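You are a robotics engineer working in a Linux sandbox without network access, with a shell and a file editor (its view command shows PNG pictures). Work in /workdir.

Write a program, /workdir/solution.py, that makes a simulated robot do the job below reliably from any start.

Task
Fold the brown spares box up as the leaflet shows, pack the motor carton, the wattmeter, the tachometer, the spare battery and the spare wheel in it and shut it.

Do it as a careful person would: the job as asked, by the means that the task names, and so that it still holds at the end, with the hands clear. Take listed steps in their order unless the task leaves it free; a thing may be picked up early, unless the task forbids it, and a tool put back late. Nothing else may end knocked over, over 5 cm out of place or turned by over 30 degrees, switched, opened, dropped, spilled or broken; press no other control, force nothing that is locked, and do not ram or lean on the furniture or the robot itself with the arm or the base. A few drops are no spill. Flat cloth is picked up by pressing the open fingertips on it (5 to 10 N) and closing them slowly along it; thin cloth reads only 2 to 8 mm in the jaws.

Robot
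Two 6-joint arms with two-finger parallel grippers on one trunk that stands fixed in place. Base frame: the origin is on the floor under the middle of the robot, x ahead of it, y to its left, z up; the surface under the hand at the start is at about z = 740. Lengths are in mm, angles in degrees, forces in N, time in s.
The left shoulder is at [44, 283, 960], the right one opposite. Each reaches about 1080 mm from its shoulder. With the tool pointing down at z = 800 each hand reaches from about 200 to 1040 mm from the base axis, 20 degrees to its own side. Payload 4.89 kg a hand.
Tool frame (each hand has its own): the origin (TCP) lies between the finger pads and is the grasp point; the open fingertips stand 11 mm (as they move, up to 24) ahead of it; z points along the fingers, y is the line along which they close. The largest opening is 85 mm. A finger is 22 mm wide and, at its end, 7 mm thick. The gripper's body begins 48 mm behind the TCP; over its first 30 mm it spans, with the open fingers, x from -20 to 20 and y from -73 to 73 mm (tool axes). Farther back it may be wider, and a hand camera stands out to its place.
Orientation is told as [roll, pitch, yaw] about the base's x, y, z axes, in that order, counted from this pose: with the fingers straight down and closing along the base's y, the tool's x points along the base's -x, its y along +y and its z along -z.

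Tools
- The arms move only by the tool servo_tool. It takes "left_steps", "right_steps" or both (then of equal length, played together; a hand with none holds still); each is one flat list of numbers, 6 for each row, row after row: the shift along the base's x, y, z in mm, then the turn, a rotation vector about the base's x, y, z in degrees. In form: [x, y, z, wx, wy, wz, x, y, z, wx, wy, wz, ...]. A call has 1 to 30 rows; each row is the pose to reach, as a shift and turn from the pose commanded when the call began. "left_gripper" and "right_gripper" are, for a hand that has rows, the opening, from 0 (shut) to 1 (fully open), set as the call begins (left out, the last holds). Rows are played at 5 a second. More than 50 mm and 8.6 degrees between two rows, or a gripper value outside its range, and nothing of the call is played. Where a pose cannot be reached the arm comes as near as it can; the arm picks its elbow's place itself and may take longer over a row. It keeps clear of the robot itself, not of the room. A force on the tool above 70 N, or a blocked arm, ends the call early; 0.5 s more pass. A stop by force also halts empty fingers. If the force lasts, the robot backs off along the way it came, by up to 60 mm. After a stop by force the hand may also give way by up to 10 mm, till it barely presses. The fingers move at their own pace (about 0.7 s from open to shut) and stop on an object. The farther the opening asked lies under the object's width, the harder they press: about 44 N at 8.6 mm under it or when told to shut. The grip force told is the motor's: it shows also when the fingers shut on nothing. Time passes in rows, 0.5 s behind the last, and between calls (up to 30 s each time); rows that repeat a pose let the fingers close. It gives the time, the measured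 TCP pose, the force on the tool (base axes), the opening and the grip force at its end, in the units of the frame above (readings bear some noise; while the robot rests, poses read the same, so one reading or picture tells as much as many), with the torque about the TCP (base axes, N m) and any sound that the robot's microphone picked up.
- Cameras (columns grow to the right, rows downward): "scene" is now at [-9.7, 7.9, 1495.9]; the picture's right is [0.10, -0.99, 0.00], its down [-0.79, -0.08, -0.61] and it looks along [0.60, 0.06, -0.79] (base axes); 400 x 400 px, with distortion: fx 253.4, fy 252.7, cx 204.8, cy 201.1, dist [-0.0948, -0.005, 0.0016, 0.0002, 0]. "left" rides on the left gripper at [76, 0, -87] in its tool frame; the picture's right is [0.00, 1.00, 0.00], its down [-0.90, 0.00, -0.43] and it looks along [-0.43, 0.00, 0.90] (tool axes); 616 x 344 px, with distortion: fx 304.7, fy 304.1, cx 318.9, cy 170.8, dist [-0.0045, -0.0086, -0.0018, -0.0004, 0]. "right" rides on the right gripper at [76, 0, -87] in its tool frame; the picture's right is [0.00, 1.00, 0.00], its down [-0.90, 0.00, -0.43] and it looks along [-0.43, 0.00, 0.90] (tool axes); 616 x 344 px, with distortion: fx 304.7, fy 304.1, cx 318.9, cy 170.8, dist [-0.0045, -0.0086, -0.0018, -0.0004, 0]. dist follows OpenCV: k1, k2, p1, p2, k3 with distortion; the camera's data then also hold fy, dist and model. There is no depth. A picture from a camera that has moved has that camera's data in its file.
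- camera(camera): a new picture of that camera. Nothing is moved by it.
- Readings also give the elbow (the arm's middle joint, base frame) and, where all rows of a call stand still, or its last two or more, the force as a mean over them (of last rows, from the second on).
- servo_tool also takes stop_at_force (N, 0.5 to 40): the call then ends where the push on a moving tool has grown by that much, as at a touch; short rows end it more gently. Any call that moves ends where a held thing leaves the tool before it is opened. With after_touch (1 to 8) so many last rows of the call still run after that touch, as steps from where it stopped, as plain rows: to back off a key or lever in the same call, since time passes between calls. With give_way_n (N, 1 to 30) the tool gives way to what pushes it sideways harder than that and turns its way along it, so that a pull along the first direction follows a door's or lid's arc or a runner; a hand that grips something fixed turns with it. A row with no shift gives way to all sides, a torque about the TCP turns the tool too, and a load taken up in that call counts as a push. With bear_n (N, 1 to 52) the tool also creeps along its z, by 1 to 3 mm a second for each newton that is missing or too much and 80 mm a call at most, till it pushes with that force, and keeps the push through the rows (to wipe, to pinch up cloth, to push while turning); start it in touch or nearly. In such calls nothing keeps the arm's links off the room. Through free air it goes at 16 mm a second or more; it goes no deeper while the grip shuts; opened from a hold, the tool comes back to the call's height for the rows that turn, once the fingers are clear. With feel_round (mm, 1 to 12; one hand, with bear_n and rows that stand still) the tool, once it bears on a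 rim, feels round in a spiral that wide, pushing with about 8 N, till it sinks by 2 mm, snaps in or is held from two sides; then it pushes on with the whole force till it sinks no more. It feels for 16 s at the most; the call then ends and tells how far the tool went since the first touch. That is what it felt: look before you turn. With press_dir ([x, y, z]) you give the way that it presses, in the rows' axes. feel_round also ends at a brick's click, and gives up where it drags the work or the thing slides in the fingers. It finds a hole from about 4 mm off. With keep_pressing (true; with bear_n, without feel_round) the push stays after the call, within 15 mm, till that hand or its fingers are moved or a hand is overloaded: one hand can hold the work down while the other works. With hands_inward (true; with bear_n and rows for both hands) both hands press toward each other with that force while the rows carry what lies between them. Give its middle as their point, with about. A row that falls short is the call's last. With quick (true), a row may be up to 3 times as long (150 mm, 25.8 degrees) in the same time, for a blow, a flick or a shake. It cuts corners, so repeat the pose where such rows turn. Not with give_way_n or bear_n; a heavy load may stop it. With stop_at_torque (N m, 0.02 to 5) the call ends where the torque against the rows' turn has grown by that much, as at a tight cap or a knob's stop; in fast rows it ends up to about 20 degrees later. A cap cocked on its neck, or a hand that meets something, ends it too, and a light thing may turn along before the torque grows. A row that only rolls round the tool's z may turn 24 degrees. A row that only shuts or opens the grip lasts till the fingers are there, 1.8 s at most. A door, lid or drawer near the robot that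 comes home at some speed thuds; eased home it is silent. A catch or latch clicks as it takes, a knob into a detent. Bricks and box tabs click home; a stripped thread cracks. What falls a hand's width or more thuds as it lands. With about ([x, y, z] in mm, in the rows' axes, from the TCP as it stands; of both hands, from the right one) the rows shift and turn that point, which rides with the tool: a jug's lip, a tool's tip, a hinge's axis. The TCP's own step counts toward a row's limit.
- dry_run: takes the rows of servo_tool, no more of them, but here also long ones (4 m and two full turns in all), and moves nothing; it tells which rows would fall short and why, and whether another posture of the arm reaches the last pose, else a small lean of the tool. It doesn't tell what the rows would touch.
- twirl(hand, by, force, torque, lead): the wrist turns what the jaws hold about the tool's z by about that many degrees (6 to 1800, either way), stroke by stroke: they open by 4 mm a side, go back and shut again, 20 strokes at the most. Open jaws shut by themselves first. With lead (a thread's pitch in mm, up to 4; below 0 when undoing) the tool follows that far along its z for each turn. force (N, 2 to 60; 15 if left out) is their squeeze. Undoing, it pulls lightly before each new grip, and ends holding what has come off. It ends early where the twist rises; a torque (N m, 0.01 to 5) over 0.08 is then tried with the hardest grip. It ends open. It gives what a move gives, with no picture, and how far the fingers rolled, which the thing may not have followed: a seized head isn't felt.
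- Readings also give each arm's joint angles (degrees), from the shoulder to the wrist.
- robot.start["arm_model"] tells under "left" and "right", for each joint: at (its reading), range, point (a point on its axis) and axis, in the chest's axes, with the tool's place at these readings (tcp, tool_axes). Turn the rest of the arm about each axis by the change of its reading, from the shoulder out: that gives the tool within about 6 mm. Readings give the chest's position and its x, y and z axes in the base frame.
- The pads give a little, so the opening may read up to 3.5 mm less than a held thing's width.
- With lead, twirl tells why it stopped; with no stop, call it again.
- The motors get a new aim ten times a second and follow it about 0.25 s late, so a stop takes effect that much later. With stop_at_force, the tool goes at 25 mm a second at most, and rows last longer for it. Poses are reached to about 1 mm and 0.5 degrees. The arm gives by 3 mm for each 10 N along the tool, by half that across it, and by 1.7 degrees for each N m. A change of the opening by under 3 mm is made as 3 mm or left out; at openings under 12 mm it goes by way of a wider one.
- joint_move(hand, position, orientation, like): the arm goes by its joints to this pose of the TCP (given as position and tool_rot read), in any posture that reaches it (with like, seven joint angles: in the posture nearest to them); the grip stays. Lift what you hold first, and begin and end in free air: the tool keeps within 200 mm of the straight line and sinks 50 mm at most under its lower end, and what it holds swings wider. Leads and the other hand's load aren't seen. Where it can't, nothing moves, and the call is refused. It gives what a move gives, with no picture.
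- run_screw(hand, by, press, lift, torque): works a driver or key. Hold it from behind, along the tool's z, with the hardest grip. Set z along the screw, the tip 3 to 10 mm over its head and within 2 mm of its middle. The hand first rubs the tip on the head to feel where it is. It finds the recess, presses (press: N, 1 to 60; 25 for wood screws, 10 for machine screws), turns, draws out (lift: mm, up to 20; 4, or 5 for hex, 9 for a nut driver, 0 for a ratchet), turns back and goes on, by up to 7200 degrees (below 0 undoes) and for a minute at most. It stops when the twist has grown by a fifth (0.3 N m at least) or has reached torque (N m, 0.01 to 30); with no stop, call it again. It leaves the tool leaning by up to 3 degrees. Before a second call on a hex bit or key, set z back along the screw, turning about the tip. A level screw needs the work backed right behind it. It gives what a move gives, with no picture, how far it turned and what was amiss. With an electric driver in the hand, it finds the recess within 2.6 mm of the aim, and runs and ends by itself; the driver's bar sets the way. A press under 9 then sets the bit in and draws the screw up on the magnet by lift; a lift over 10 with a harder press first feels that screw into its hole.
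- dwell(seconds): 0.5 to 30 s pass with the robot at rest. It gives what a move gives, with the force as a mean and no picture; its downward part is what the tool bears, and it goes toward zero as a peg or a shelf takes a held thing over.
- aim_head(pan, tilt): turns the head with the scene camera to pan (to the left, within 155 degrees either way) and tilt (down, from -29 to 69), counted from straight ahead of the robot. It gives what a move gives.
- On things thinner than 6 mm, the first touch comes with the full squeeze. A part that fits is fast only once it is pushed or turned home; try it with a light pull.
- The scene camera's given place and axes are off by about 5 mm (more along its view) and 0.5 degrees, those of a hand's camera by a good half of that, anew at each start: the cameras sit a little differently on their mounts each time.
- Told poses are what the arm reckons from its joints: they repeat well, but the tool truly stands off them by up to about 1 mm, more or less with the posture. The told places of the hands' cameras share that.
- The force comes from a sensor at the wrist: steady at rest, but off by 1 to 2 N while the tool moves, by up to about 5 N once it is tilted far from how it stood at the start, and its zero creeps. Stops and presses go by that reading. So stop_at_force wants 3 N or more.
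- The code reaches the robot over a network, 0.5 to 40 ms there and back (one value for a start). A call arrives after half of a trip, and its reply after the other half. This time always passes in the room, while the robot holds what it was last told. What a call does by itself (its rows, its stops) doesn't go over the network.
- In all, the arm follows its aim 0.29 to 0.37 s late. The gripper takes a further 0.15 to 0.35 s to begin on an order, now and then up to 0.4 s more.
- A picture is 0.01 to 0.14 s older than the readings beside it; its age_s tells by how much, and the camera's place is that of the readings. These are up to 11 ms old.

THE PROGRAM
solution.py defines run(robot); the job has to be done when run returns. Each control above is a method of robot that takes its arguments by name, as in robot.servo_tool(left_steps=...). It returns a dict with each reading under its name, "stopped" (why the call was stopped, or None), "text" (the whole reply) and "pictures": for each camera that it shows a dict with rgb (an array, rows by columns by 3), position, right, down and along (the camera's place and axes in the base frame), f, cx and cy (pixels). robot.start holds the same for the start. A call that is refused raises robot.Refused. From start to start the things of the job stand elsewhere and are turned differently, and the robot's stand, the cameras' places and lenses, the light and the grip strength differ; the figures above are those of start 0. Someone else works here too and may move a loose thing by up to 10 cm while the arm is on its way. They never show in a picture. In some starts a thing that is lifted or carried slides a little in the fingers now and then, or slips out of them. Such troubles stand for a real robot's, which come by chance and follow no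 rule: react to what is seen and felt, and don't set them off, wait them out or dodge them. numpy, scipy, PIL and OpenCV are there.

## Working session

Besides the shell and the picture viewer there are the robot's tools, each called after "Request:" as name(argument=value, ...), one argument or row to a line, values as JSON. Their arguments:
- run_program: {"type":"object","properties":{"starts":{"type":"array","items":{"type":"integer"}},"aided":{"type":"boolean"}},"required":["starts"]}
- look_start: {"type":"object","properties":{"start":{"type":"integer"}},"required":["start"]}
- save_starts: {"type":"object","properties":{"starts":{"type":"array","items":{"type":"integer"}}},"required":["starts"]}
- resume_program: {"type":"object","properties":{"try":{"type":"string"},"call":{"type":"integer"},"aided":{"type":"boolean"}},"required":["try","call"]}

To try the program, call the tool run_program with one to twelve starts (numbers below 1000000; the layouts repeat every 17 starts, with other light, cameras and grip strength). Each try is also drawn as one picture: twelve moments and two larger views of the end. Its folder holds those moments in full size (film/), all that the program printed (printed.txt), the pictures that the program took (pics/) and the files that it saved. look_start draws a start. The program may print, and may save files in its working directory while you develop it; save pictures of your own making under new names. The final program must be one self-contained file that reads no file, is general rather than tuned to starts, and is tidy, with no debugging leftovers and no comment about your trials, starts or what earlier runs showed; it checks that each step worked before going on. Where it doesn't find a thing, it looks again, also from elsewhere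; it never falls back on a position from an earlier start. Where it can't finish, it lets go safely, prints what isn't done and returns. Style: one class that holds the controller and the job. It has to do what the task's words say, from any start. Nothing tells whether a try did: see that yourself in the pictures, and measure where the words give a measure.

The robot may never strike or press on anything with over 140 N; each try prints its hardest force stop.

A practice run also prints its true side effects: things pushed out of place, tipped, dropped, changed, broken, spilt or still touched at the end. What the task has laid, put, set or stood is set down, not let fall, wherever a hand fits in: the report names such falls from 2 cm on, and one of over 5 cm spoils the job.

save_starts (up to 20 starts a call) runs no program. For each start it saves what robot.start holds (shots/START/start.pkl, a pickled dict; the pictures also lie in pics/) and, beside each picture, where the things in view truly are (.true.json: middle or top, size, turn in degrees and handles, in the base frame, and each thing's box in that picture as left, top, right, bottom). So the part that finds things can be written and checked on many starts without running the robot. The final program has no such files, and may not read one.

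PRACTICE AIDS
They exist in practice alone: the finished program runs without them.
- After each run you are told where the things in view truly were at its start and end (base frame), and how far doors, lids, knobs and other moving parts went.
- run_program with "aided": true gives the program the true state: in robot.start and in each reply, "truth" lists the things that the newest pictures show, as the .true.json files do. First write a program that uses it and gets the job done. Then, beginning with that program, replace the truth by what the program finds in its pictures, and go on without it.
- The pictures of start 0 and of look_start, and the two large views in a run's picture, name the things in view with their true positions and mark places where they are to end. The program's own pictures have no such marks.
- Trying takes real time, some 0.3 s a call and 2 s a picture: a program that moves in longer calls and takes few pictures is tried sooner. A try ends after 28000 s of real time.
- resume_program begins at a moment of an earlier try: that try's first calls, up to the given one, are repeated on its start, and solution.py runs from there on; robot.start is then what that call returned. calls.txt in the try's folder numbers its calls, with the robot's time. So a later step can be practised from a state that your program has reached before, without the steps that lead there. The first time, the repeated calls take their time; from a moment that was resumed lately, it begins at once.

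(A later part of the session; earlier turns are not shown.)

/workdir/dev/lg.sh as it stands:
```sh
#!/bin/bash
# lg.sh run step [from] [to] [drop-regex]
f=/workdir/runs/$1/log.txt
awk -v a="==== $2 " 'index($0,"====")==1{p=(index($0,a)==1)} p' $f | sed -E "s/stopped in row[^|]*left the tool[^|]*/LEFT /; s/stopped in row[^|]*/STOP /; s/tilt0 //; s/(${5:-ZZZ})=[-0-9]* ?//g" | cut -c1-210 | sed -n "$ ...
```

Request:
run_program(
  starts=[105,107,109,115,118,102],
  aided=true,
)

```text
start 105: the program ran to its end; ended at 893 s after 387 calls; force stops 0; side effects: none; picture: runs/054_start105/film.png
truly, at the start (base frame, mm): brown spares box middle [687.0, -125.0, 756.0], turned -179.0 degrees; motor carton middle [774.0, 229.0, 766.0], turned -89.0 degrees; brown spares box inside top [687.0, -127.0, 758.0], turned -179.0 degrees; wattmeter middle [684.0, 228.0, 765.0], turned -89.0 degrees; tachometer middle [594.0, 227.0, 765.0], turned -89.0 degrees; spare battery middle [846.0, 131.0, 766.0], turned 56.0 degrees; spare wheel middle [605.0, 129.0, 763.0], turned -89.0 degrees; brown spares box back wall middle [688.0, -249.0, 756.0], turned to -0.0 degrees (shut 90.0, open 0.0); brown spares box right back ear middle [570.0, -249.0, 756.0], turned to 0.0 degrees (shut 90.0, open 0.0); packing board middle [683.0, -167.0, 747.0], turned -89.0 degrees; brown spares box lid middle [690.0, -367.0, 756.0], turned to 0.0 degrees (shut 90.0, open 0.0); brown spares box right side middle [569.0, -127.0, 756.0], turned to 0.0 degrees (shut 90.0, open 0.0); brown spares box left back ear middle [806.0, -247.0, 756.0], turned to 0.0 degrees (shut 90.0, open 0.0); brown spares box right lid wing middle [582.0, -371.0, 756.0], turned to 0.0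 degrees (shut 90.0, open 0.0); brown spares box left side middle [805.0, -124.0, 756.0], turned to 0.0 degrees (shut 90.0, open 0.0); brown spares box left lid wing middle [798.0, -369.0, 756.0], turned to 0.0 degrees (shut 90.0, open 0.0)
truly, at the end (base frame, mm): brown spares box middle [687.0, -110.0, 756.0], turned -179.0 degrees; motor carton middle [640.0, -77.0, 769.0], turned 1.0 degrees; brown spares box inside top [687.0, -111.0, 758.0], turned -179.0 degrees; wattmeter middle [744.0, -152.0, 768.0], turned 92.0 degrees; tachometer middle [631.0, -156.0, 768.0], turned 89.0 degrees; spare battery middle [688.0, -149.0, 769.0], turned -89.0 degrees; spare wheel middle [717.0, -65.0, 766.0], turned -120.0 degrees; brown spares box wall top middle [686.0, -16.0, 810.0], turned to 86.0 degrees (shut 90.0, open 0.0); brown spares box lid middle [687.0, -117.0, 808.0], turned to 93.2 degrees (shut 90.0, open 0.0); brown spares box front wall middle [686.0, -13.0, 783.0], turned to 89.5 degrees (shut 90.0, open 0.0); brown spares box inner wall middle [686.0, -20.0, 784.0], turned to 93.2 degrees (shut 90.0, open 0.0); brown spares box right lid wing middle [601.0, -115.0, 787.0], turned to 92.3 degrees (shut 90.0, open 0.0); brown spares box left lid wing middle [772.0, -113.0, 787.0], turned to 95.2 degrees (shut 90.0, open 0.0); brown spares box right side middle [596.0, -111.0, 783.0], turned to 89.5 degrees (shut 90.0, open 0.0); brown spares box left side middle [779.0, -109.0, 783.0], turned to 89.5 degrees (shut 90.0, open 0.0); brown spares box back wall middle [688.0, -207.0, 783.0], turned to 87.9 degrees (shut 90.0, open 0.0)
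truly, parts that move: brown spares box back wall turns from 90 (shut) to 0 (open) degrees: -0 at the start, -0.1 to 87.9 on the way, 87.9 at the end; brown spares box right back ear turns from 90 (shut) to 0 (open) degrees: 0 at the start, -27.9 to 147.8 on the way, 84.9 at the end; brown spares box lid turns from 90 (shut) to 0 (open) degrees: 0 at the start, -0.1 to 93.2 on the way, 93.2 at the end; brown spares box right side turns from 90 (shut) to 0 (open) degrees: 0 at the start, 0 to 146.8 on the way, 89.5 at the end; brown spares box left back ear turns from 90 (shut) to 0 (open) degrees: 0 at the start, -27.2 to 146.2 on the way, 84.4 at the end; brown spares box right lid wing turns from 90 (shut) to 0 (open) degrees: 0 at the start, 0 to 157.9 on the way, 92.3 at the end; brown spares box left side turns from 90 (shut) to 0 (open) degrees: 0 at the start, 0 to 146.1 on the way, 89.5 at the end; brown spares box left lid wing turns from 90 (shut) to 0 (open) degrees: 0 at the start, 0 to 162.7 on the way, 95.2 at the end
The box is folded, packed and shut.
t=893

start 107: the program ran to its end; ended at 720 s after 317 calls; force stops 4, the hardest at 95 N; side effects: none; picture: runs/054_start107/film.png
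truly, at the start (base frame, mm): brown spares box middle [677.0, 57.0, 756.0], turned 180.0 degrees; motor carton middle [769.0, 409.0, 766.0], turned -90.0 degrees; brown spares box inside top [677.0, 55.0, 758.0], turned 180.0 degrees; wattmeter middle [679.0, 410.0, 765.0], turned -90.0 degrees; tachometer middle [589.0, 411.0, 765.0], turned -90.0 degrees; spare battery middle [827.0, 286.0, 766.0], turned -32.0 degrees; spare wheel middle [599.0, 313.0, 763.0], turned -90.0 degrees; brown spares box right side middle [558.0, 58.0, 756.0], turned to 0.0 degrees (shut 90.0, open 0.0); brown spares box right back ear middle [558.0, -65.0, 756.0], turned to 0.0 degrees (shut 90.0, open 0.0); packing board middle [671.0, 15.0, 747.0], turned -90.0 degrees; brown spares box back wall middle [676.0, -66.0, 756.0], turned to -0.0 degrees (shut 90.0, open 0.0); brown spares box right front ear middle [560.0, 180.0, 756.0], turned to -0.0 degrees (shut 90.0, open 0.0); brown spares box front wall middle [678.0, 180.0, 756.0], turned to -0.0 degrees (shut 90.0, open 0.0); brown spares box right lid wing middle [567.0, -187.0, 756.0], turned to 0.0 degrees (shut 90.0, open 0.0); brown spares box wall top middle [678.0, 210.0, 756.0], turned to -0.0 degrees (shut 90.0, open 0.0); brown spares box lid middle [675.0, -184.0, 756.0], turned to 0.0 degrees (shut 90.0, open 0.0)
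truly, at the end (base frame, mm): brown spares box middle [677.0, 93.0, 756.0], turned 179.0 degrees; motor carton middle [630.0, 127.0, 769.0], turned 2.0 degrees; brown spares box inside top [677.0, 92.0, 758.0], turned 179.0 degrees; wattmeter middle [681.0, 410.0, 765.0], turned -90.0 degrees; tachometer middle [591.0, 411.0, 765.0], turned -90.0 degrees; spare battery middle [829.0, 286.0, 766.0], turned -32.0 degrees; spare wheel middle [600.0, 313.0, 763.0], turned -90.0 degrees; brown spares box right lid wing middle [589.0, -108.0, 862.0], turned to 93.5 degrees (shut 90.0, open 0.0); brown spares box lid middle [675.0, -119.0, 844.0], turned to 2.7 degrees (shut 90.0, open 0.0); brown spares box lid flap middle [674.0, -184.0, 921.0], turned to 68.3 degrees (shut 90.0, open 0.0); brown spares box right back ear middle [613.0, -2.0, 783.0], turned to 84.6 degrees (shut 90.0, open 0.0); brown spares box left lid wing middle [760.0, -110.0, 862.0], turned to 95.6 degrees (shut 90.0, open 0.0); brown spares box right side middle [585.0, 94.0, 783.0], turned to 89.1 degrees (shut 90.0, open 0.0); brown spares box back wall middle [676.0, -25.0, 772.0], turned to 35.4 degrees (shut 90.0, open 0.0); brown spares box left back ear middle [739.0, -3.0, 784.0], turned to 84.4 degrees (shut 90.0, open 0.0); packing board middle [673.0, 15.0, 747.0], turned -90.0 degrees
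truly, parts that move: brown spares box right side turns from 90 (shut) to 0 (open) degrees: 0 at the start, 0 to 146.6 on the way, 89.1 at the end; brown spares box right back ear turns from 90 (shut) to 0 (open) degrees: 0 at the start, -27.9 to 147.1 on the way, 84.6 at the end; brown spares box back wall turns from 90 (shut) to 0 (open) degrees: -0 at the start, -0.1 to 90.5 on the way, 35.4 at the end; brown spares box right front ear turns from 90 (shut) to 0 (open) degrees: -0 at the start, -27.9 to 148.3 on the way, 89.6 at the end; brown spares box front wall turns from 90 (shut) to 0 (open) degrees: -0 at the start, -0 to 93.5 on the way, 89.5 at the end; brown spares box right lid wing turns from 90 (shut) to 0 (open) degrees: 0 at the start, 0 to 160 on the way, 93.5 at the end; brown spares box wall top turns from 90 (shut) to 0 (open) degrees: -0 at the start, -0 to 85.5 on the way, 84.9 at the end; brown spares box lid turns from 90 (shut) to 0 (open) degrees: 0 at the start, -0.1 to 13.1 on the way, 2.7 at the end
Trying to pack the wattmeter: the left hand was stopped in row 11 (left hand): the force on the tool passed its limit at 70 N (the readings are from after the stop); the commanded pose is now the measured one.
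Trying to pack the wattmeter: the left hand was stopped in row 4 (left hand): the force on the tool passed its limit at 95 N (the readings are from after the stop); the commanded pose is now the measured one.
Trying to pack the wattmeter: the left hand was stopped in row 4 (left hand): the force on the tool passed its limit at 74 N (the readings are from after the stop); the commanded pose is now the measured one.
Trying to pack the wattmeter: the left hand was stopped in row 4 (left hand): the force on the tool passed its limit at 70 N (the readings are from after the stop); the commanded pose is now the measured one.
Not done: pack the wattmeter, pack the tachometer, spread the meters, pack the spare battery, pack the spare wheel, check the packing, shut the lid.
t=720

start 109: the program ran to its end; ended at 918 s after 399 calls; force stops 0; side effects: none; picture: runs/054_start109/film.png
truly, at the start (base frame, mm): brown spares box middle [743.0, -117.0, 756.0], turned -180.0 degrees; motor carton middle [832.0, 236.0, 766.0], turned -90.0 degrees; brown spares box inside top [743.0, -119.0, 758.0], turned -180.0 degrees; wattmeter middle [742.0, 236.0, 765.0], turned -90.0 degrees; tachometer middle [652.0, 236.0, 765.0], turned -90.0 degrees; spare battery middle [805.0, 141.0, 766.0], turned 0.0 degrees; spare wheel middle [662.0, 138.0, 763.0], turned -90.0 degrees; brown spares box right side middle [625.0, -117.0, 756.0], turned to 0.0 degrees (shut 90.0, open 0.0); brown spares box right back ear middle [625.0, -240.0, 756.0], turned to 0.0 degrees (shut 90.0, open 0.0); brown spares box right front ear middle [625.0, 5.0, 756.0], turned to -0.0 degrees (shut 90.0, open 0.0); packing board middle [738.0, -159.0, 747.0], turned -90.0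 degrees; brown spares box back wall middle [743.0, -240.0, 756.0], turned to -0.0 degrees (shut 90.0, open 0.0); brown spares box right lid wing middle [635.0, -362.0, 756.0], turned to 0.0 degrees (shut 90.0, open 0.0); brown spares box front wall middle [743.0, 6.0, 756.0], turned to -0.0 degrees (shut 90.0, open 0.0); brown spares box lid middle [743.0, -358.0, 756.0], turned to 0.0 degrees (shut 90.0, open 0.0); brown spares box wall top middle [743.0, 36.0, 756.0], turned to -0.0 degrees (shut 90.0, open 0.0)
truly, at the end (base frame, mm): brown spares box middle [694.0, -99.0, 756.0], turned 180.0 degrees; motor carton middle [648.0, -65.0, 769.0], turned 0.0 degrees; brown spares box inside top [694.0, -101.0, 758.0], turned 180.0 degrees; wattmeter middle [750.0, -146.0, 768.0], turned 91.0 degrees; tachometer middle [637.0, -145.0, 768.0], turned 88.0 degrees; spare battery middle [693.0, -145.0, 769.0], turned -90.0 degrees; spare wheel middle [725.0, -55.0, 766.0], turned -121.0 degrees; brown spares box wall top middle [694.0, -6.0, 810.0], turned to 86.6 degrees (shut 90.0, open 0.0); brown spares box lid middle [694.0, -106.0, 808.0], turned to 93.4 degrees (shut 90.0, open 0.0); brown spares box front wall middle [694.0, -3.0, 783.0], turned to 89.5 degrees (shut 90.0, open 0.0); brown spares box inner wall middle [694.0, -10.0, 784.0], turned to 92.7 degrees (shut 90.0, open 0.0); brown spares box lid flap middle [694.0, -14.0, 784.0], turned to 86.4 degrees (shut 90.0, open 0.0); brown spares box left lid wing middle [779.0, -103.0, 787.0], turned to 94.8 degrees (shut 90.0, open 0.0); brown spares box right lid wing middle [607.0, -103.0, 787.0], turned to 91.3 degrees (shut 90.0, open 0.0); brown spares box left side middle [786.0, -99.0, 783.0],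 turned to 89.5 degrees (shut 90.0, open 0.0); brown spares box right side middle [602.0, -99.0, 783.0], turned to 89.5 degrees (shut 90.0, open 0.0)
truly, parts that move: brown spares box right side turns from 90 (shut) to 0 (open) degrees: 0 at the start, 0 to 146.8 on the way, 89.5 at the end; brown spares box right back ear turns from 90 (shut) to 0 (open) degrees: 0 at the start, -27.9 to 146.8 on the way, 84.6 at the end; brown spares box right front ear turns from 90 (shut) to 0 (open) degrees: -0 at the start, -27.9 to 148.2 on the way, 89.6 at the end; brown spares box back wall turns from 90 (shut) to 0 (open) degrees: -0 at the start, -0.2 to 90.5 on the way, 35.7 at the end; brown spares box right lid wing turns from 90 (shut) to 0 (open) degrees: 0 at the start, 0 to 156.4 on the way, 91.3 at the end; brown spares box front wall turns from 90 (shut) to 0 (open) degrees: -0 at the start, -0 to 93.1 on the way, 89.5 at the end; brown spares box lid turns from 90 (shut) to 0 (open) degrees: 0 at the start, -0.1 to 93.4 on the way, 93.4 at the end; brown spares box wall top turns from 90 (shut) to 0 (open) degrees: -0 at the start, -0 to 87.4 on the way, 86.6 at the end
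The box is folded, packed and shut.
t=918

start 115: the program ran to its end; ended at 914 s after 405 calls; force stops 0; side effects: none; picture: runs/054_start115/film.png
truly, at the start (base frame, mm): brown spares box middle [784.0, -20.0, 756.0], turned -179.0 degrees; motor carton middle [866.0, 336.0, 766.0], turned -89.0 degrees; brown spares box inside top [784.0, -21.0, 758.0], turned -179.0 degrees; wattmeter middle [776.0, 334.0, 765.0], turned -89.0 degrees; tachometer middle [686.0, 332.0, 765.0], turned -89.0 degrees; spare battery middle [930.0, 244.0, 766.0], turned -76.0 degrees; spare wheel middle [698.0, 234.0, 763.0], turned -89.0 degrees; brown spares box right side middle [666.0, -22.0, 756.0], turned to 0.0 degrees (shut 90.0, open 0.0); brown spares box right back ear middle [669.0, -145.0, 756.0], turned to 0.0 degrees (shut 90.0, open 0.0); brown spares box right front ear middle [663.0, 100.0, 756.0], turned to -0.0 degrees (shut 90.0, open 0.0); brown spares box right lid wing middle [682.0, -267.0, 756.0], turned to 0.0 degrees (shut 90.0, open 0.0); packing board middle [780.0, -61.0, 747.0], turned -89.0 degrees; brown spares box back wall middle [787.0, -143.0, 756.0], turned to -0.0 degrees (shut 90.0, open 0.0); brown spares box front wall middle [781.0, 104.0, 756.0], turned to -0.0 degrees (shut 90.0, open 0.0); brown spares box lid middle [789.0, -261.0, 756.0], turned to 0.0 degrees (shut 90.0, open 0.0); brown spares box wall top middle [781.0, 134.0, 756.0], turned to -0.0 degrees (shut 90.0, open 0.0)
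truly, at the end (base frame, mm): brown spares box middle [737.0, -3.0, 756.0], turned -179.0 degrees; motor carton middle [688.0, 27.0, 769.0], turned -179.0 degrees; brown spares box inside top [737.0, -5.0, 758.0], turned -179.0 degrees; wattmeter middle [795.0, -51.0, 768.0], turned -88.0 degrees; tachometer middle [683.0, -52.0, 768.0], turned -90.0 degrees; spare battery middle [739.0, -46.0, 769.0], turned 92.0 degrees; spare wheel middle [768.0, 40.0, 766.0], turned -119.0 degrees; brown spares box wall top middle [735.0, 90.0, 810.0], turned to 85.2 degrees (shut 90.0, open 0.0); brown spares box lid middle [737.0, -10.0, 808.0], turned to 93.2 degrees (shut 90.0, open 0.0); brown spares box front wall middle [735.0, 94.0, 783.0], turned to 89.5 degrees (shut 90.0, open 0.0); brown spares box inner wall middle [735.0, 87.0, 784.0], turned to 94.0 degrees (shut 90.0, open 0.0); brown spares box lid flap middle [736.0, 82.0, 784.0], turned to 86.6 degrees (shut 90.0, open 0.0); brown spares box left lid wing middle [822.0, -5.0, 787.0], turned to 95.1 degrees (shut 90.0, open 0.0); brown spares box right lid wing middle [651.0, -8.0, 787.0], turned to 92.2 degrees (shut 90.0, open 0.0); brown spares box left side middle [829.0, -1.0, 783.0], turned to 89.5 degrees (shut 90.0, open 0.0); brown spares box right side middle [645.0, -5.0, 783.0], turned to 89.5 degrees (shut 90.0, open 0.0)
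truly, parts that move: brown spares box right side turns from 90 (shut) to 0 (open) degrees: 0 at the start, 0 to 146.8 on the way, 89.5 at the end; brown spares box right back ear turns from 90 (shut) to 0 (open) degrees: 0 at the start, -27.9 to 149.2 on the way, 85.2 at the end; brown spares box right front ear turns from 90 (shut) to 0 (open) degrees: -0 at the start, -27.9 to 148.5 on the way, 89.6 at the end; brown spares box right lid wing turns from 90 (shut) to 0 (open) degrees: 0 at the start, 0 to 157.9 on the way, 92.2 at the end; brown spares box back wall turns from 90 (shut) to 0 (open) degrees: -0 at the start, -0.1 to 90.5 on the way, 36 at the end; brown spares box front wall turns from 90 (shut) to 0 (open) degrees: -0 at the start, -0 to 92.8 on the way, 89.5 at the end; brown spares box lid turns from 90 (shut) to 0 (open) degrees: 0 at the start, -0.1 to 93.2 on the way, 93.2 at the end; brown spares box wall top turns from 90 (shut) to 0 (open) degrees: -0 at the start, -0 to 86 on the way, 85.2 at the end
The box is folded, packed and shut.
t=914

start 118: the program ran to its end; ended at 953 s after 423 calls; force stops 0; side effects: none; picture: runs/054_start118/film.png
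truly, at the start (base frame, mm): brown spares box middle [470.0, -579.0, 756.0], turned 135.0 degrees; motor carton middle [783.0, -392.0, 766.0], turned -135.0 degrees; brown spares box inside top [468.0, -580.0, 758.0], turned 135.0 degrees; wattmeter middle [719.0, -329.0, 765.0], turned -135.0 degrees; tachometer middle [655.0, -265.0, 765.0], turned -135.0 degrees; spare battery middle [721.0, -535.0, 766.0], turned 131.0 degrees; spare wheel middle [593.0, -342.0, 763.0], turned -135.0 degrees; brown spares box front wall middle [557.0, -492.0, 756.0], turned to -0.0 degrees (shut 90.0, open 0.0); packing board middle [437.0, -605.0, 747.0], turned -135.0 degrees; brown spares box left side middle [553.0, -662.0, 756.0], turned to 0.0 degrees (shut 90.0, open 0.0); brown spares box wall top middle [578.0, -470.0, 756.0], turned to -0.0 degrees (shut 90.0, open 0.0); brown spares box right side middle [386.0, -495.0, 756.0], turned to 0.0 degrees (shut 90.0, open 0.0); brown spares box left front ear middle [640.0, -575.0, 756.0], turned to -0.0 degrees (shut 90.0, open 0.0); brown spares box inner wall middle [599.0, -450.0, 756.0], turned to 0.0 degrees (shut 90.0, open 0.0); brown spares box back wall middle [383.0, -666.0, 756.0], turned to -0.0 degrees (shut 90.0, open 0.0); brown spares box right front ear middle [473.0, -409.0, 756.0], turned to -0.0 degrees (shut 90.0, open 0.0)
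truly, at the end (base frame, mm): wattmeter middle [554.0, -440.0, 768.0], turned -106.0 degrees; brown spares box wall top middle [542.0, -288.0, 810.0], turned to 85.5 degrees (shut 90.0, open 0.0); brown spares box lid middle [512.0, -384.0, 807.0], turned to 93.6 degrees (shut 90.0, open 0.0); brown spares box front wall middle [543.0, -285.0, 783.0], turned to 89.5 degrees (shut 90.0, open 0.0); brown spares box inner wall middle [541.0, -292.0, 784.0], turned to 93.7 degrees (shut 90.0, open 0.0); brown spares box lid flap middle [540.0, -296.0, 783.0], turned to 86.2 degrees (shut 90.0, open 0.0); brown spares box left lid wing middle [595.0, -407.0, 786.0], turned to 93.9 degrees (shut 90.0, open 0.0); brown spares box right lid wing middle [431.0, -355.0, 786.0], turned to 93.7 degrees (shut 90.0, open 0.0); brown spares box left side middle [602.0, -405.0, 783.0], turned to 89.5 degrees (shut 90.0, open 0.0); brown spares box right side middle [427.0, -350.0, 783.0], turned to 89.5 degrees (shut 90.0, open 0.0); packing board middle [437.0, -606.0, 747.0], turned -135.0 degrees
truly, parts that move: brown spares box front wall turns from 90 (shut) to 0 (open) degrees: -0 at the start, -0 to 92.6 on the way, 89.5 at the end; brown spares box left side turns from 90 (shut) to 0 (open) degrees: 0 at the start, 0 to 146.7 on the way, 89.5 at the end; brown spares box wall top turns from 90 (shut) to 0 (open) degrees: -0 at the start, -0 to 86.1 on the way, 85.5 at the end; brown spares box right side turns from 90 (shut) to 0 (open) degrees: 0 at the start, 0 to 147.8 on the way, 89.5 at the end; brown spares box left front ear turns from 90 (shut) to 0 (open) degrees: -0 at the start, -27.9 to 147.4 on the way, 89.6 at the end; brown spares box inner wall turns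 from 90 (shut) to 0 (open) degrees: 0 at the start, 0 to 120.9 on the way, 93.7 at the end; brown spares box back wall turns from 90 (shut) to 0 (open) degrees: -0 at the start, -0.1 to 36.1 on the way, 35 at the end; brown spares box right front ear turns from 90 (shut) to 0 (open) degrees: -0 at the start, -32 to 148.3 on the way, 89.6 at the end
The box is folded, packed and shut.
t=953

start 102: the program ran to its end; ended at 874 s after 401 calls; force stops 0; side effects: none; picture: runs/054_start102/film.png
truly, at the start (base frame, mm): brown spares box middle [604.0, -151.0, 756.0], turned -174.0 degrees; motor carton middle [732.0, 239.0, 766.0], turned -90.0 degrees; brown spares box inside top [605.0, -153.0, 758.0], turned -174.0 degrees; wattmeter middle [642.0, 240.0, 765.0], turned -90.0 degrees; tachometer middle [552.0, 240.0, 765.0], turned -90.0 degrees; spare battery middle [807.0, 161.0, 766.0], turned -4.0 degrees; spare wheel middle [561.0, 142.0, 763.0], turned -90.0 degrees; brown spares box right side middle [487.0, -164.0, 756.0], turned to 0.0 degrees (shut 90.0, open 0.0); brown spares box front wall middle [591.0, -29.0, 756.0], turned to -0.0 degrees (shut 90.0, open 0.0); brown spares box right front ear middle [474.0, -43.0, 756.0], turned to -0.0 degrees (shut 90.0, open 0.0); packing board middle [634.0, -155.0, 747.0], turned -90.0 degrees; brown spares box wall top middle [588.0, 1.0, 756.0], turned to -0.0 degrees (shut 90.0, open 0.0); brown spares box inner wall middle [584.0, 30.0, 756.0], turned to 0.0 degrees (shut 90.0, open 0.0); brown spares box back wall middle [618.0, -274.0, 756.0], turned to -0.0 degrees (shut 90.0, open 0.0); brown spares box left side middle [722.0, -138.0, 756.0], turned to 0.0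 degrees (shut 90.0, open 0.0); brown spares box right back ear middle [500.0, -286.0, 756.0], turned to 0.0 degrees (shut 90.0, open 0.0)
truly, at the end (base frame, mm): brown spares box middle [614.0, -143.0, 756.0], turned -172.0 degrees; motor carton middle [566.0, -118.0, 769.0], turned 9.0 degrees; brown spares box inside top [614.0, -145.0, 758.0], turned -172.0 degrees; wattmeter middle [678.0, -180.0, 768.0], turned 99.0 degrees; tachometer middle [566.0, -197.0, 768.0], turned 97.0 degrees; spare battery middle [622.0, -191.0, 769.0], turned -82.0 degrees; spare wheel middle [641.0, -96.0, 766.0], turned -122.0 degrees; brown spares box wall top middle [600.0, -50.0, 810.0], turned to 84.6 degrees (shut 90.0, open 0.0); brown spares box lid middle [615.0, -150.0, 808.0], turned to 93.4 degrees (shut 90.0, open 0.0); brown spares box front wall middle [600.0, -47.0, 783.0], turned to 89.5 degrees (shut 90.0, open 0.0); brown spares box inner wall middle [601.0, -54.0, 784.0], turned to 94.6 degrees (shut 90.0, open 0.0); brown spares box lid flap middle [602.0, -59.0, 784.0], turned to 86.4 degrees (shut 90.0, open 0.0); brown spares box left lid wing middle [699.0, -134.0, 787.0], turned to 94.8 degrees (shut 90.0, open 0.0); brown spares box right lid wing middle [530.0, -159.0, 787.0], turned to 93.6 degrees (shut 90.0, open 0.0); brown spares box left side middle [705.0, -129.0, 783.0], turned to 89.5 degrees (shut 90.0, open 0.0); brown spares box right side middle [523.0, -156.0, 783.0], turned to 89.5 degrees (shut 90.0, open 0.0)
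truly, parts that move: brown spares box right side turns from 90 (shut) to 0 (open) degrees: 0 at the start, 0 to 146.4 on the way, 89.5 at the end; brown spares box front wall turns from 90 (shut) to 0 (open) degrees: -0 at the start, -0 to 93.3 on the way, 89.5 at the end; brown spares box right front ear turns from 90 (shut) to 0 (open) degrees: -0 at the start, -27.9 to 150.1 on the way, 89.6 at the end; brown spares box wall top turns from 90 (shut) to 0 (open) degrees: -0 at the start, -0 to 85.1 on the way, 84.6 at the end; brown spares box inner wall turns from 90 (shut) to 0 (open) degrees: 0 at the start, 0 to 121 on the way, 94.6 at the end; brown spares box back wall turns from 90 (shut) to 0 (open) degrees: -0 at the start, -0 to 90.5 on the way, 36 at the end; brown spares box left side turns from 90 (shut) to 0 (open) degrees: 0 at the start, 0 to 146.2 on the way, 89.5 at the end; brown spares box right back ear turns from 90 (shut) to 0 (open) degrees: 0 at the start, -27.9 to 149.1 on the way, 85.3 at the end
Trying to fold the near side: the near side does not stand.
The box is folded, packed and shut.
t=874
```

```bash
cd /workdir; grep "LAMP" runs/054_start107/log.txt; dev/lg.sh 054_start107 19 1 12 | sed -E 's/\| .*//' | cut -c1-170; dev/lg.sh 054_start107 20 1 24 | sed -E 's/\| .*//' | cut -c1-170; echo; dev/lg.sh 054_start102 2 1 24 | cut -c1-190
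```

```text
    LAMP [142.3 481.9 246.8]
==== 19 pack the motor carton (call 294)
    GRASP [ 92.  327.9  94.5] [-91.1  40.   -4.9] room 13
295 672.5 hover_over     L tip[ 92.  328.1  95.2] F[-1.5  0.1  1.4] o85.1 
296 PIC left
    SPARES cart[ 92.5 318.7]e[-0.3  1.2 -0.9] watt[268.8 515.1]e[267.3 195.5 -87.5] whee[109.6 496.5]e[188.9 274.9  89.7]
    GRASP [ 93.6 326.2  13.5] [-92.4  39.8  -5.8] room 43
297 674.8 pick_spare     L tip[ 93.6 326.3  79.2] F[-1.2  1.   1.6] o65.2 
298 676.1 pick_spare     L tip[ 93.6 326.   42.6] F[-0.9  0.4  2.3] o65.2 
299 677.9 pick_spare     L tip[ 93.3 326.2  13.9] F[-1.1  0.2  1.7] o65.2 
300 680.4 pick_spare     L tip[ 93.3 326.2  14.2] F[-1.1  0.3  1.6] o46.5 
301 686.1 carry          L tip[-46.7  33.  100.9] F[-0.7  1.8  0.7] o46.5 
302 PIC left
==== 20 pack the wattmeter (call 309)
    GRASP [266.2 514.5  89.5] [ 3.2 10.   0.6] room -81
310 704.3 hover_over     L tip[153.3 322.1 123.7] F[-1.  -3.7  1.5] o85.1 STOP 
!!!! RuntimeError('the left hand was STOP 
311 705.5 lift_clear     R tip[  -1.9 -355.2  110.3] F[-0.5  0.7  1.6] o59.9 
    GRASP [266.2 514.5  89.5] [ 3.2 10.   0.6] room -81
312 706.9 hover_over     L tip[175.1 344.6 122.1] F[-0.4 -0.1 -0.6] o85.1 STOP 
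!!!! RuntimeError('the left hand was STOP 
313 712.6 picture_from   R tip[-62.3 -90.8 221.3] F[ 0.4 -0.4  0.5] o85.1 
314 PIC right
    FIT [675.5  93.2  -0.6] (217, 0) NBE=82 FBE=83 BW=35 L=4 NW=98 FW=103 F=69 
    PLACE [675.5  93.2  -0.6] by [0. 0.] on board [ 4.4 79.1] 0 []
    GRASP [267.5 516.6  89.5] [ 3.1 10.   0.5] room -81
315 715.1 hover_over     L tip[194.1 362.8 123.3] F[1.9 2.6 1.4] o85.1 STOP 
!!!! RuntimeError('the left hand was STOP 
316 717.7 picture_from   R tip[-60.1 -90.4 220.4] F[0.9 0.1 0. ] o85.1 
317 PIC right
    FIT [675.7  93.2  -0.6] (233, 0) NBE=82 FBE=82 BW=36 L=4 NW=99 FW=105 F=69 
    PLACE [675.7  93.2  -0.6] by [0. 0.] on board [ 4.6 79.1] 0 []
    GRASP [267.1 516.7  89.5] [ 3.1 10.   0.5] room -81
318 720.1 hover_over     L tip[204.6 372.9 123.9] F[-0.3 -4.2  0. ] o85.1 STOP 
!!!! RuntimeError('the left hand was STOP 

==== 2 fold the near side (call 28)
 29  57.5 picture_from   R tip[-60.5 -89.9 219.9] F[ 0.2 -0.5  0.1] o85.1 | err[-0.3  0.8  0.3] 
 30 PIC right
    FIT [ 603.4 -149.9    6.4] (196, 0)  | err[-0.6  1.1  0.4] 
    PIN left [35. 65.  6.] [  0. -25.  -0.] strain -229
 31  60.9 hold_for       R tip[-163.1  -24.9    5.3] F[ 0.5 -0.2  0.3] o60.5 | err[-0.6  1.1  0.4] 
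 32  64.3 pin            L tip[35.2 64.9 12.7] F[-1.3  1.7 -0.8] o0.0 | err[-0.6  1.1  0.4] 
 33  66.1 pin            L tip[35.2 65.   3.6] F[-8.8  5.  27.4] o0.0 | err[-0.6  1.1  0.4] 
 34 PIC right
    FIT [ 604.4 -150.5    6.6] (11, 0)  | err[0.4 0.5 0.6] 
 35  66.9 lift_edge      R tip[-164.   -26.1    5.1] F[ 0.1 -0.4  0.5] o60.5 | err[0.4 0.5 0.6] 
 36  70.7 lift_edge      R tip[-161.8  -26.4  -10.8] F[-2.1 -0.1  0.3] o60.5 STOP | err[-0.6  0.5  0.6] 
 37  72.1 lift_edge      R tip[-156.7  -25.9   -1.8] F[-1.9  0.2  3.3] o60.5 | err[-0.6  1.5  0.6] 
 38  74.9 lift_edge      R tip[-143.5  -26.    -2.5] F[-3.5 -1.   5.3] o60.8 | err[-0.6  1.5  0.6] 
 40  83.5 fold_panel     R tip[-69.7 -25.6  14. ] F[-0.  -0.2  0. ] o60.5 | err[-0.6  1.5  0.6] 
 41  85.1 fold_panel     R tip[-138.6  -25.3   26.8] F[ 0.4 -0.3  0.3] o60.5 | err[-0.6  1.5  0.6] 
 42  86.1 fold_panel     R tip[-147.5  -24.9   26.6] F[ 0.7 -0.1 -0.1] o60.5 | err[-0.6  1.5  0.6] 
 43  87.5 unpin          L tip[33.9 65.7 85.5] F[-1.8  1.7 -1.5] o0.0 | err[-0.6  1.5  0.6] 
 44  91.7 picture_from   R tip[  0.9 -60.1 219.5] F[-0.1 -0.4  0.1] o85.1 | err[-0.6  1.5  0.6] 
 45 PIC right
    FIT [ 604.3 -150.4    6.2] (85, 6) NFE=-12 NBE=-10 NS=84 | err[-0.7  1.6  0.2] 
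!!!! RuntimeError('the near side does not stand')
 46  92.7 lift_clear     L tip[ 33.7  65.7 109.8] F[-1.5  0.9 -0.8] o0.0 | err[-0.7  1.6  0.2] 
 47  97.4 picture_from   R tip[-60.4 -90.3 220.1] F[ 0.4  0.3 -0.1] o85.1 | err[-0.7  1.6  0.2] 
```

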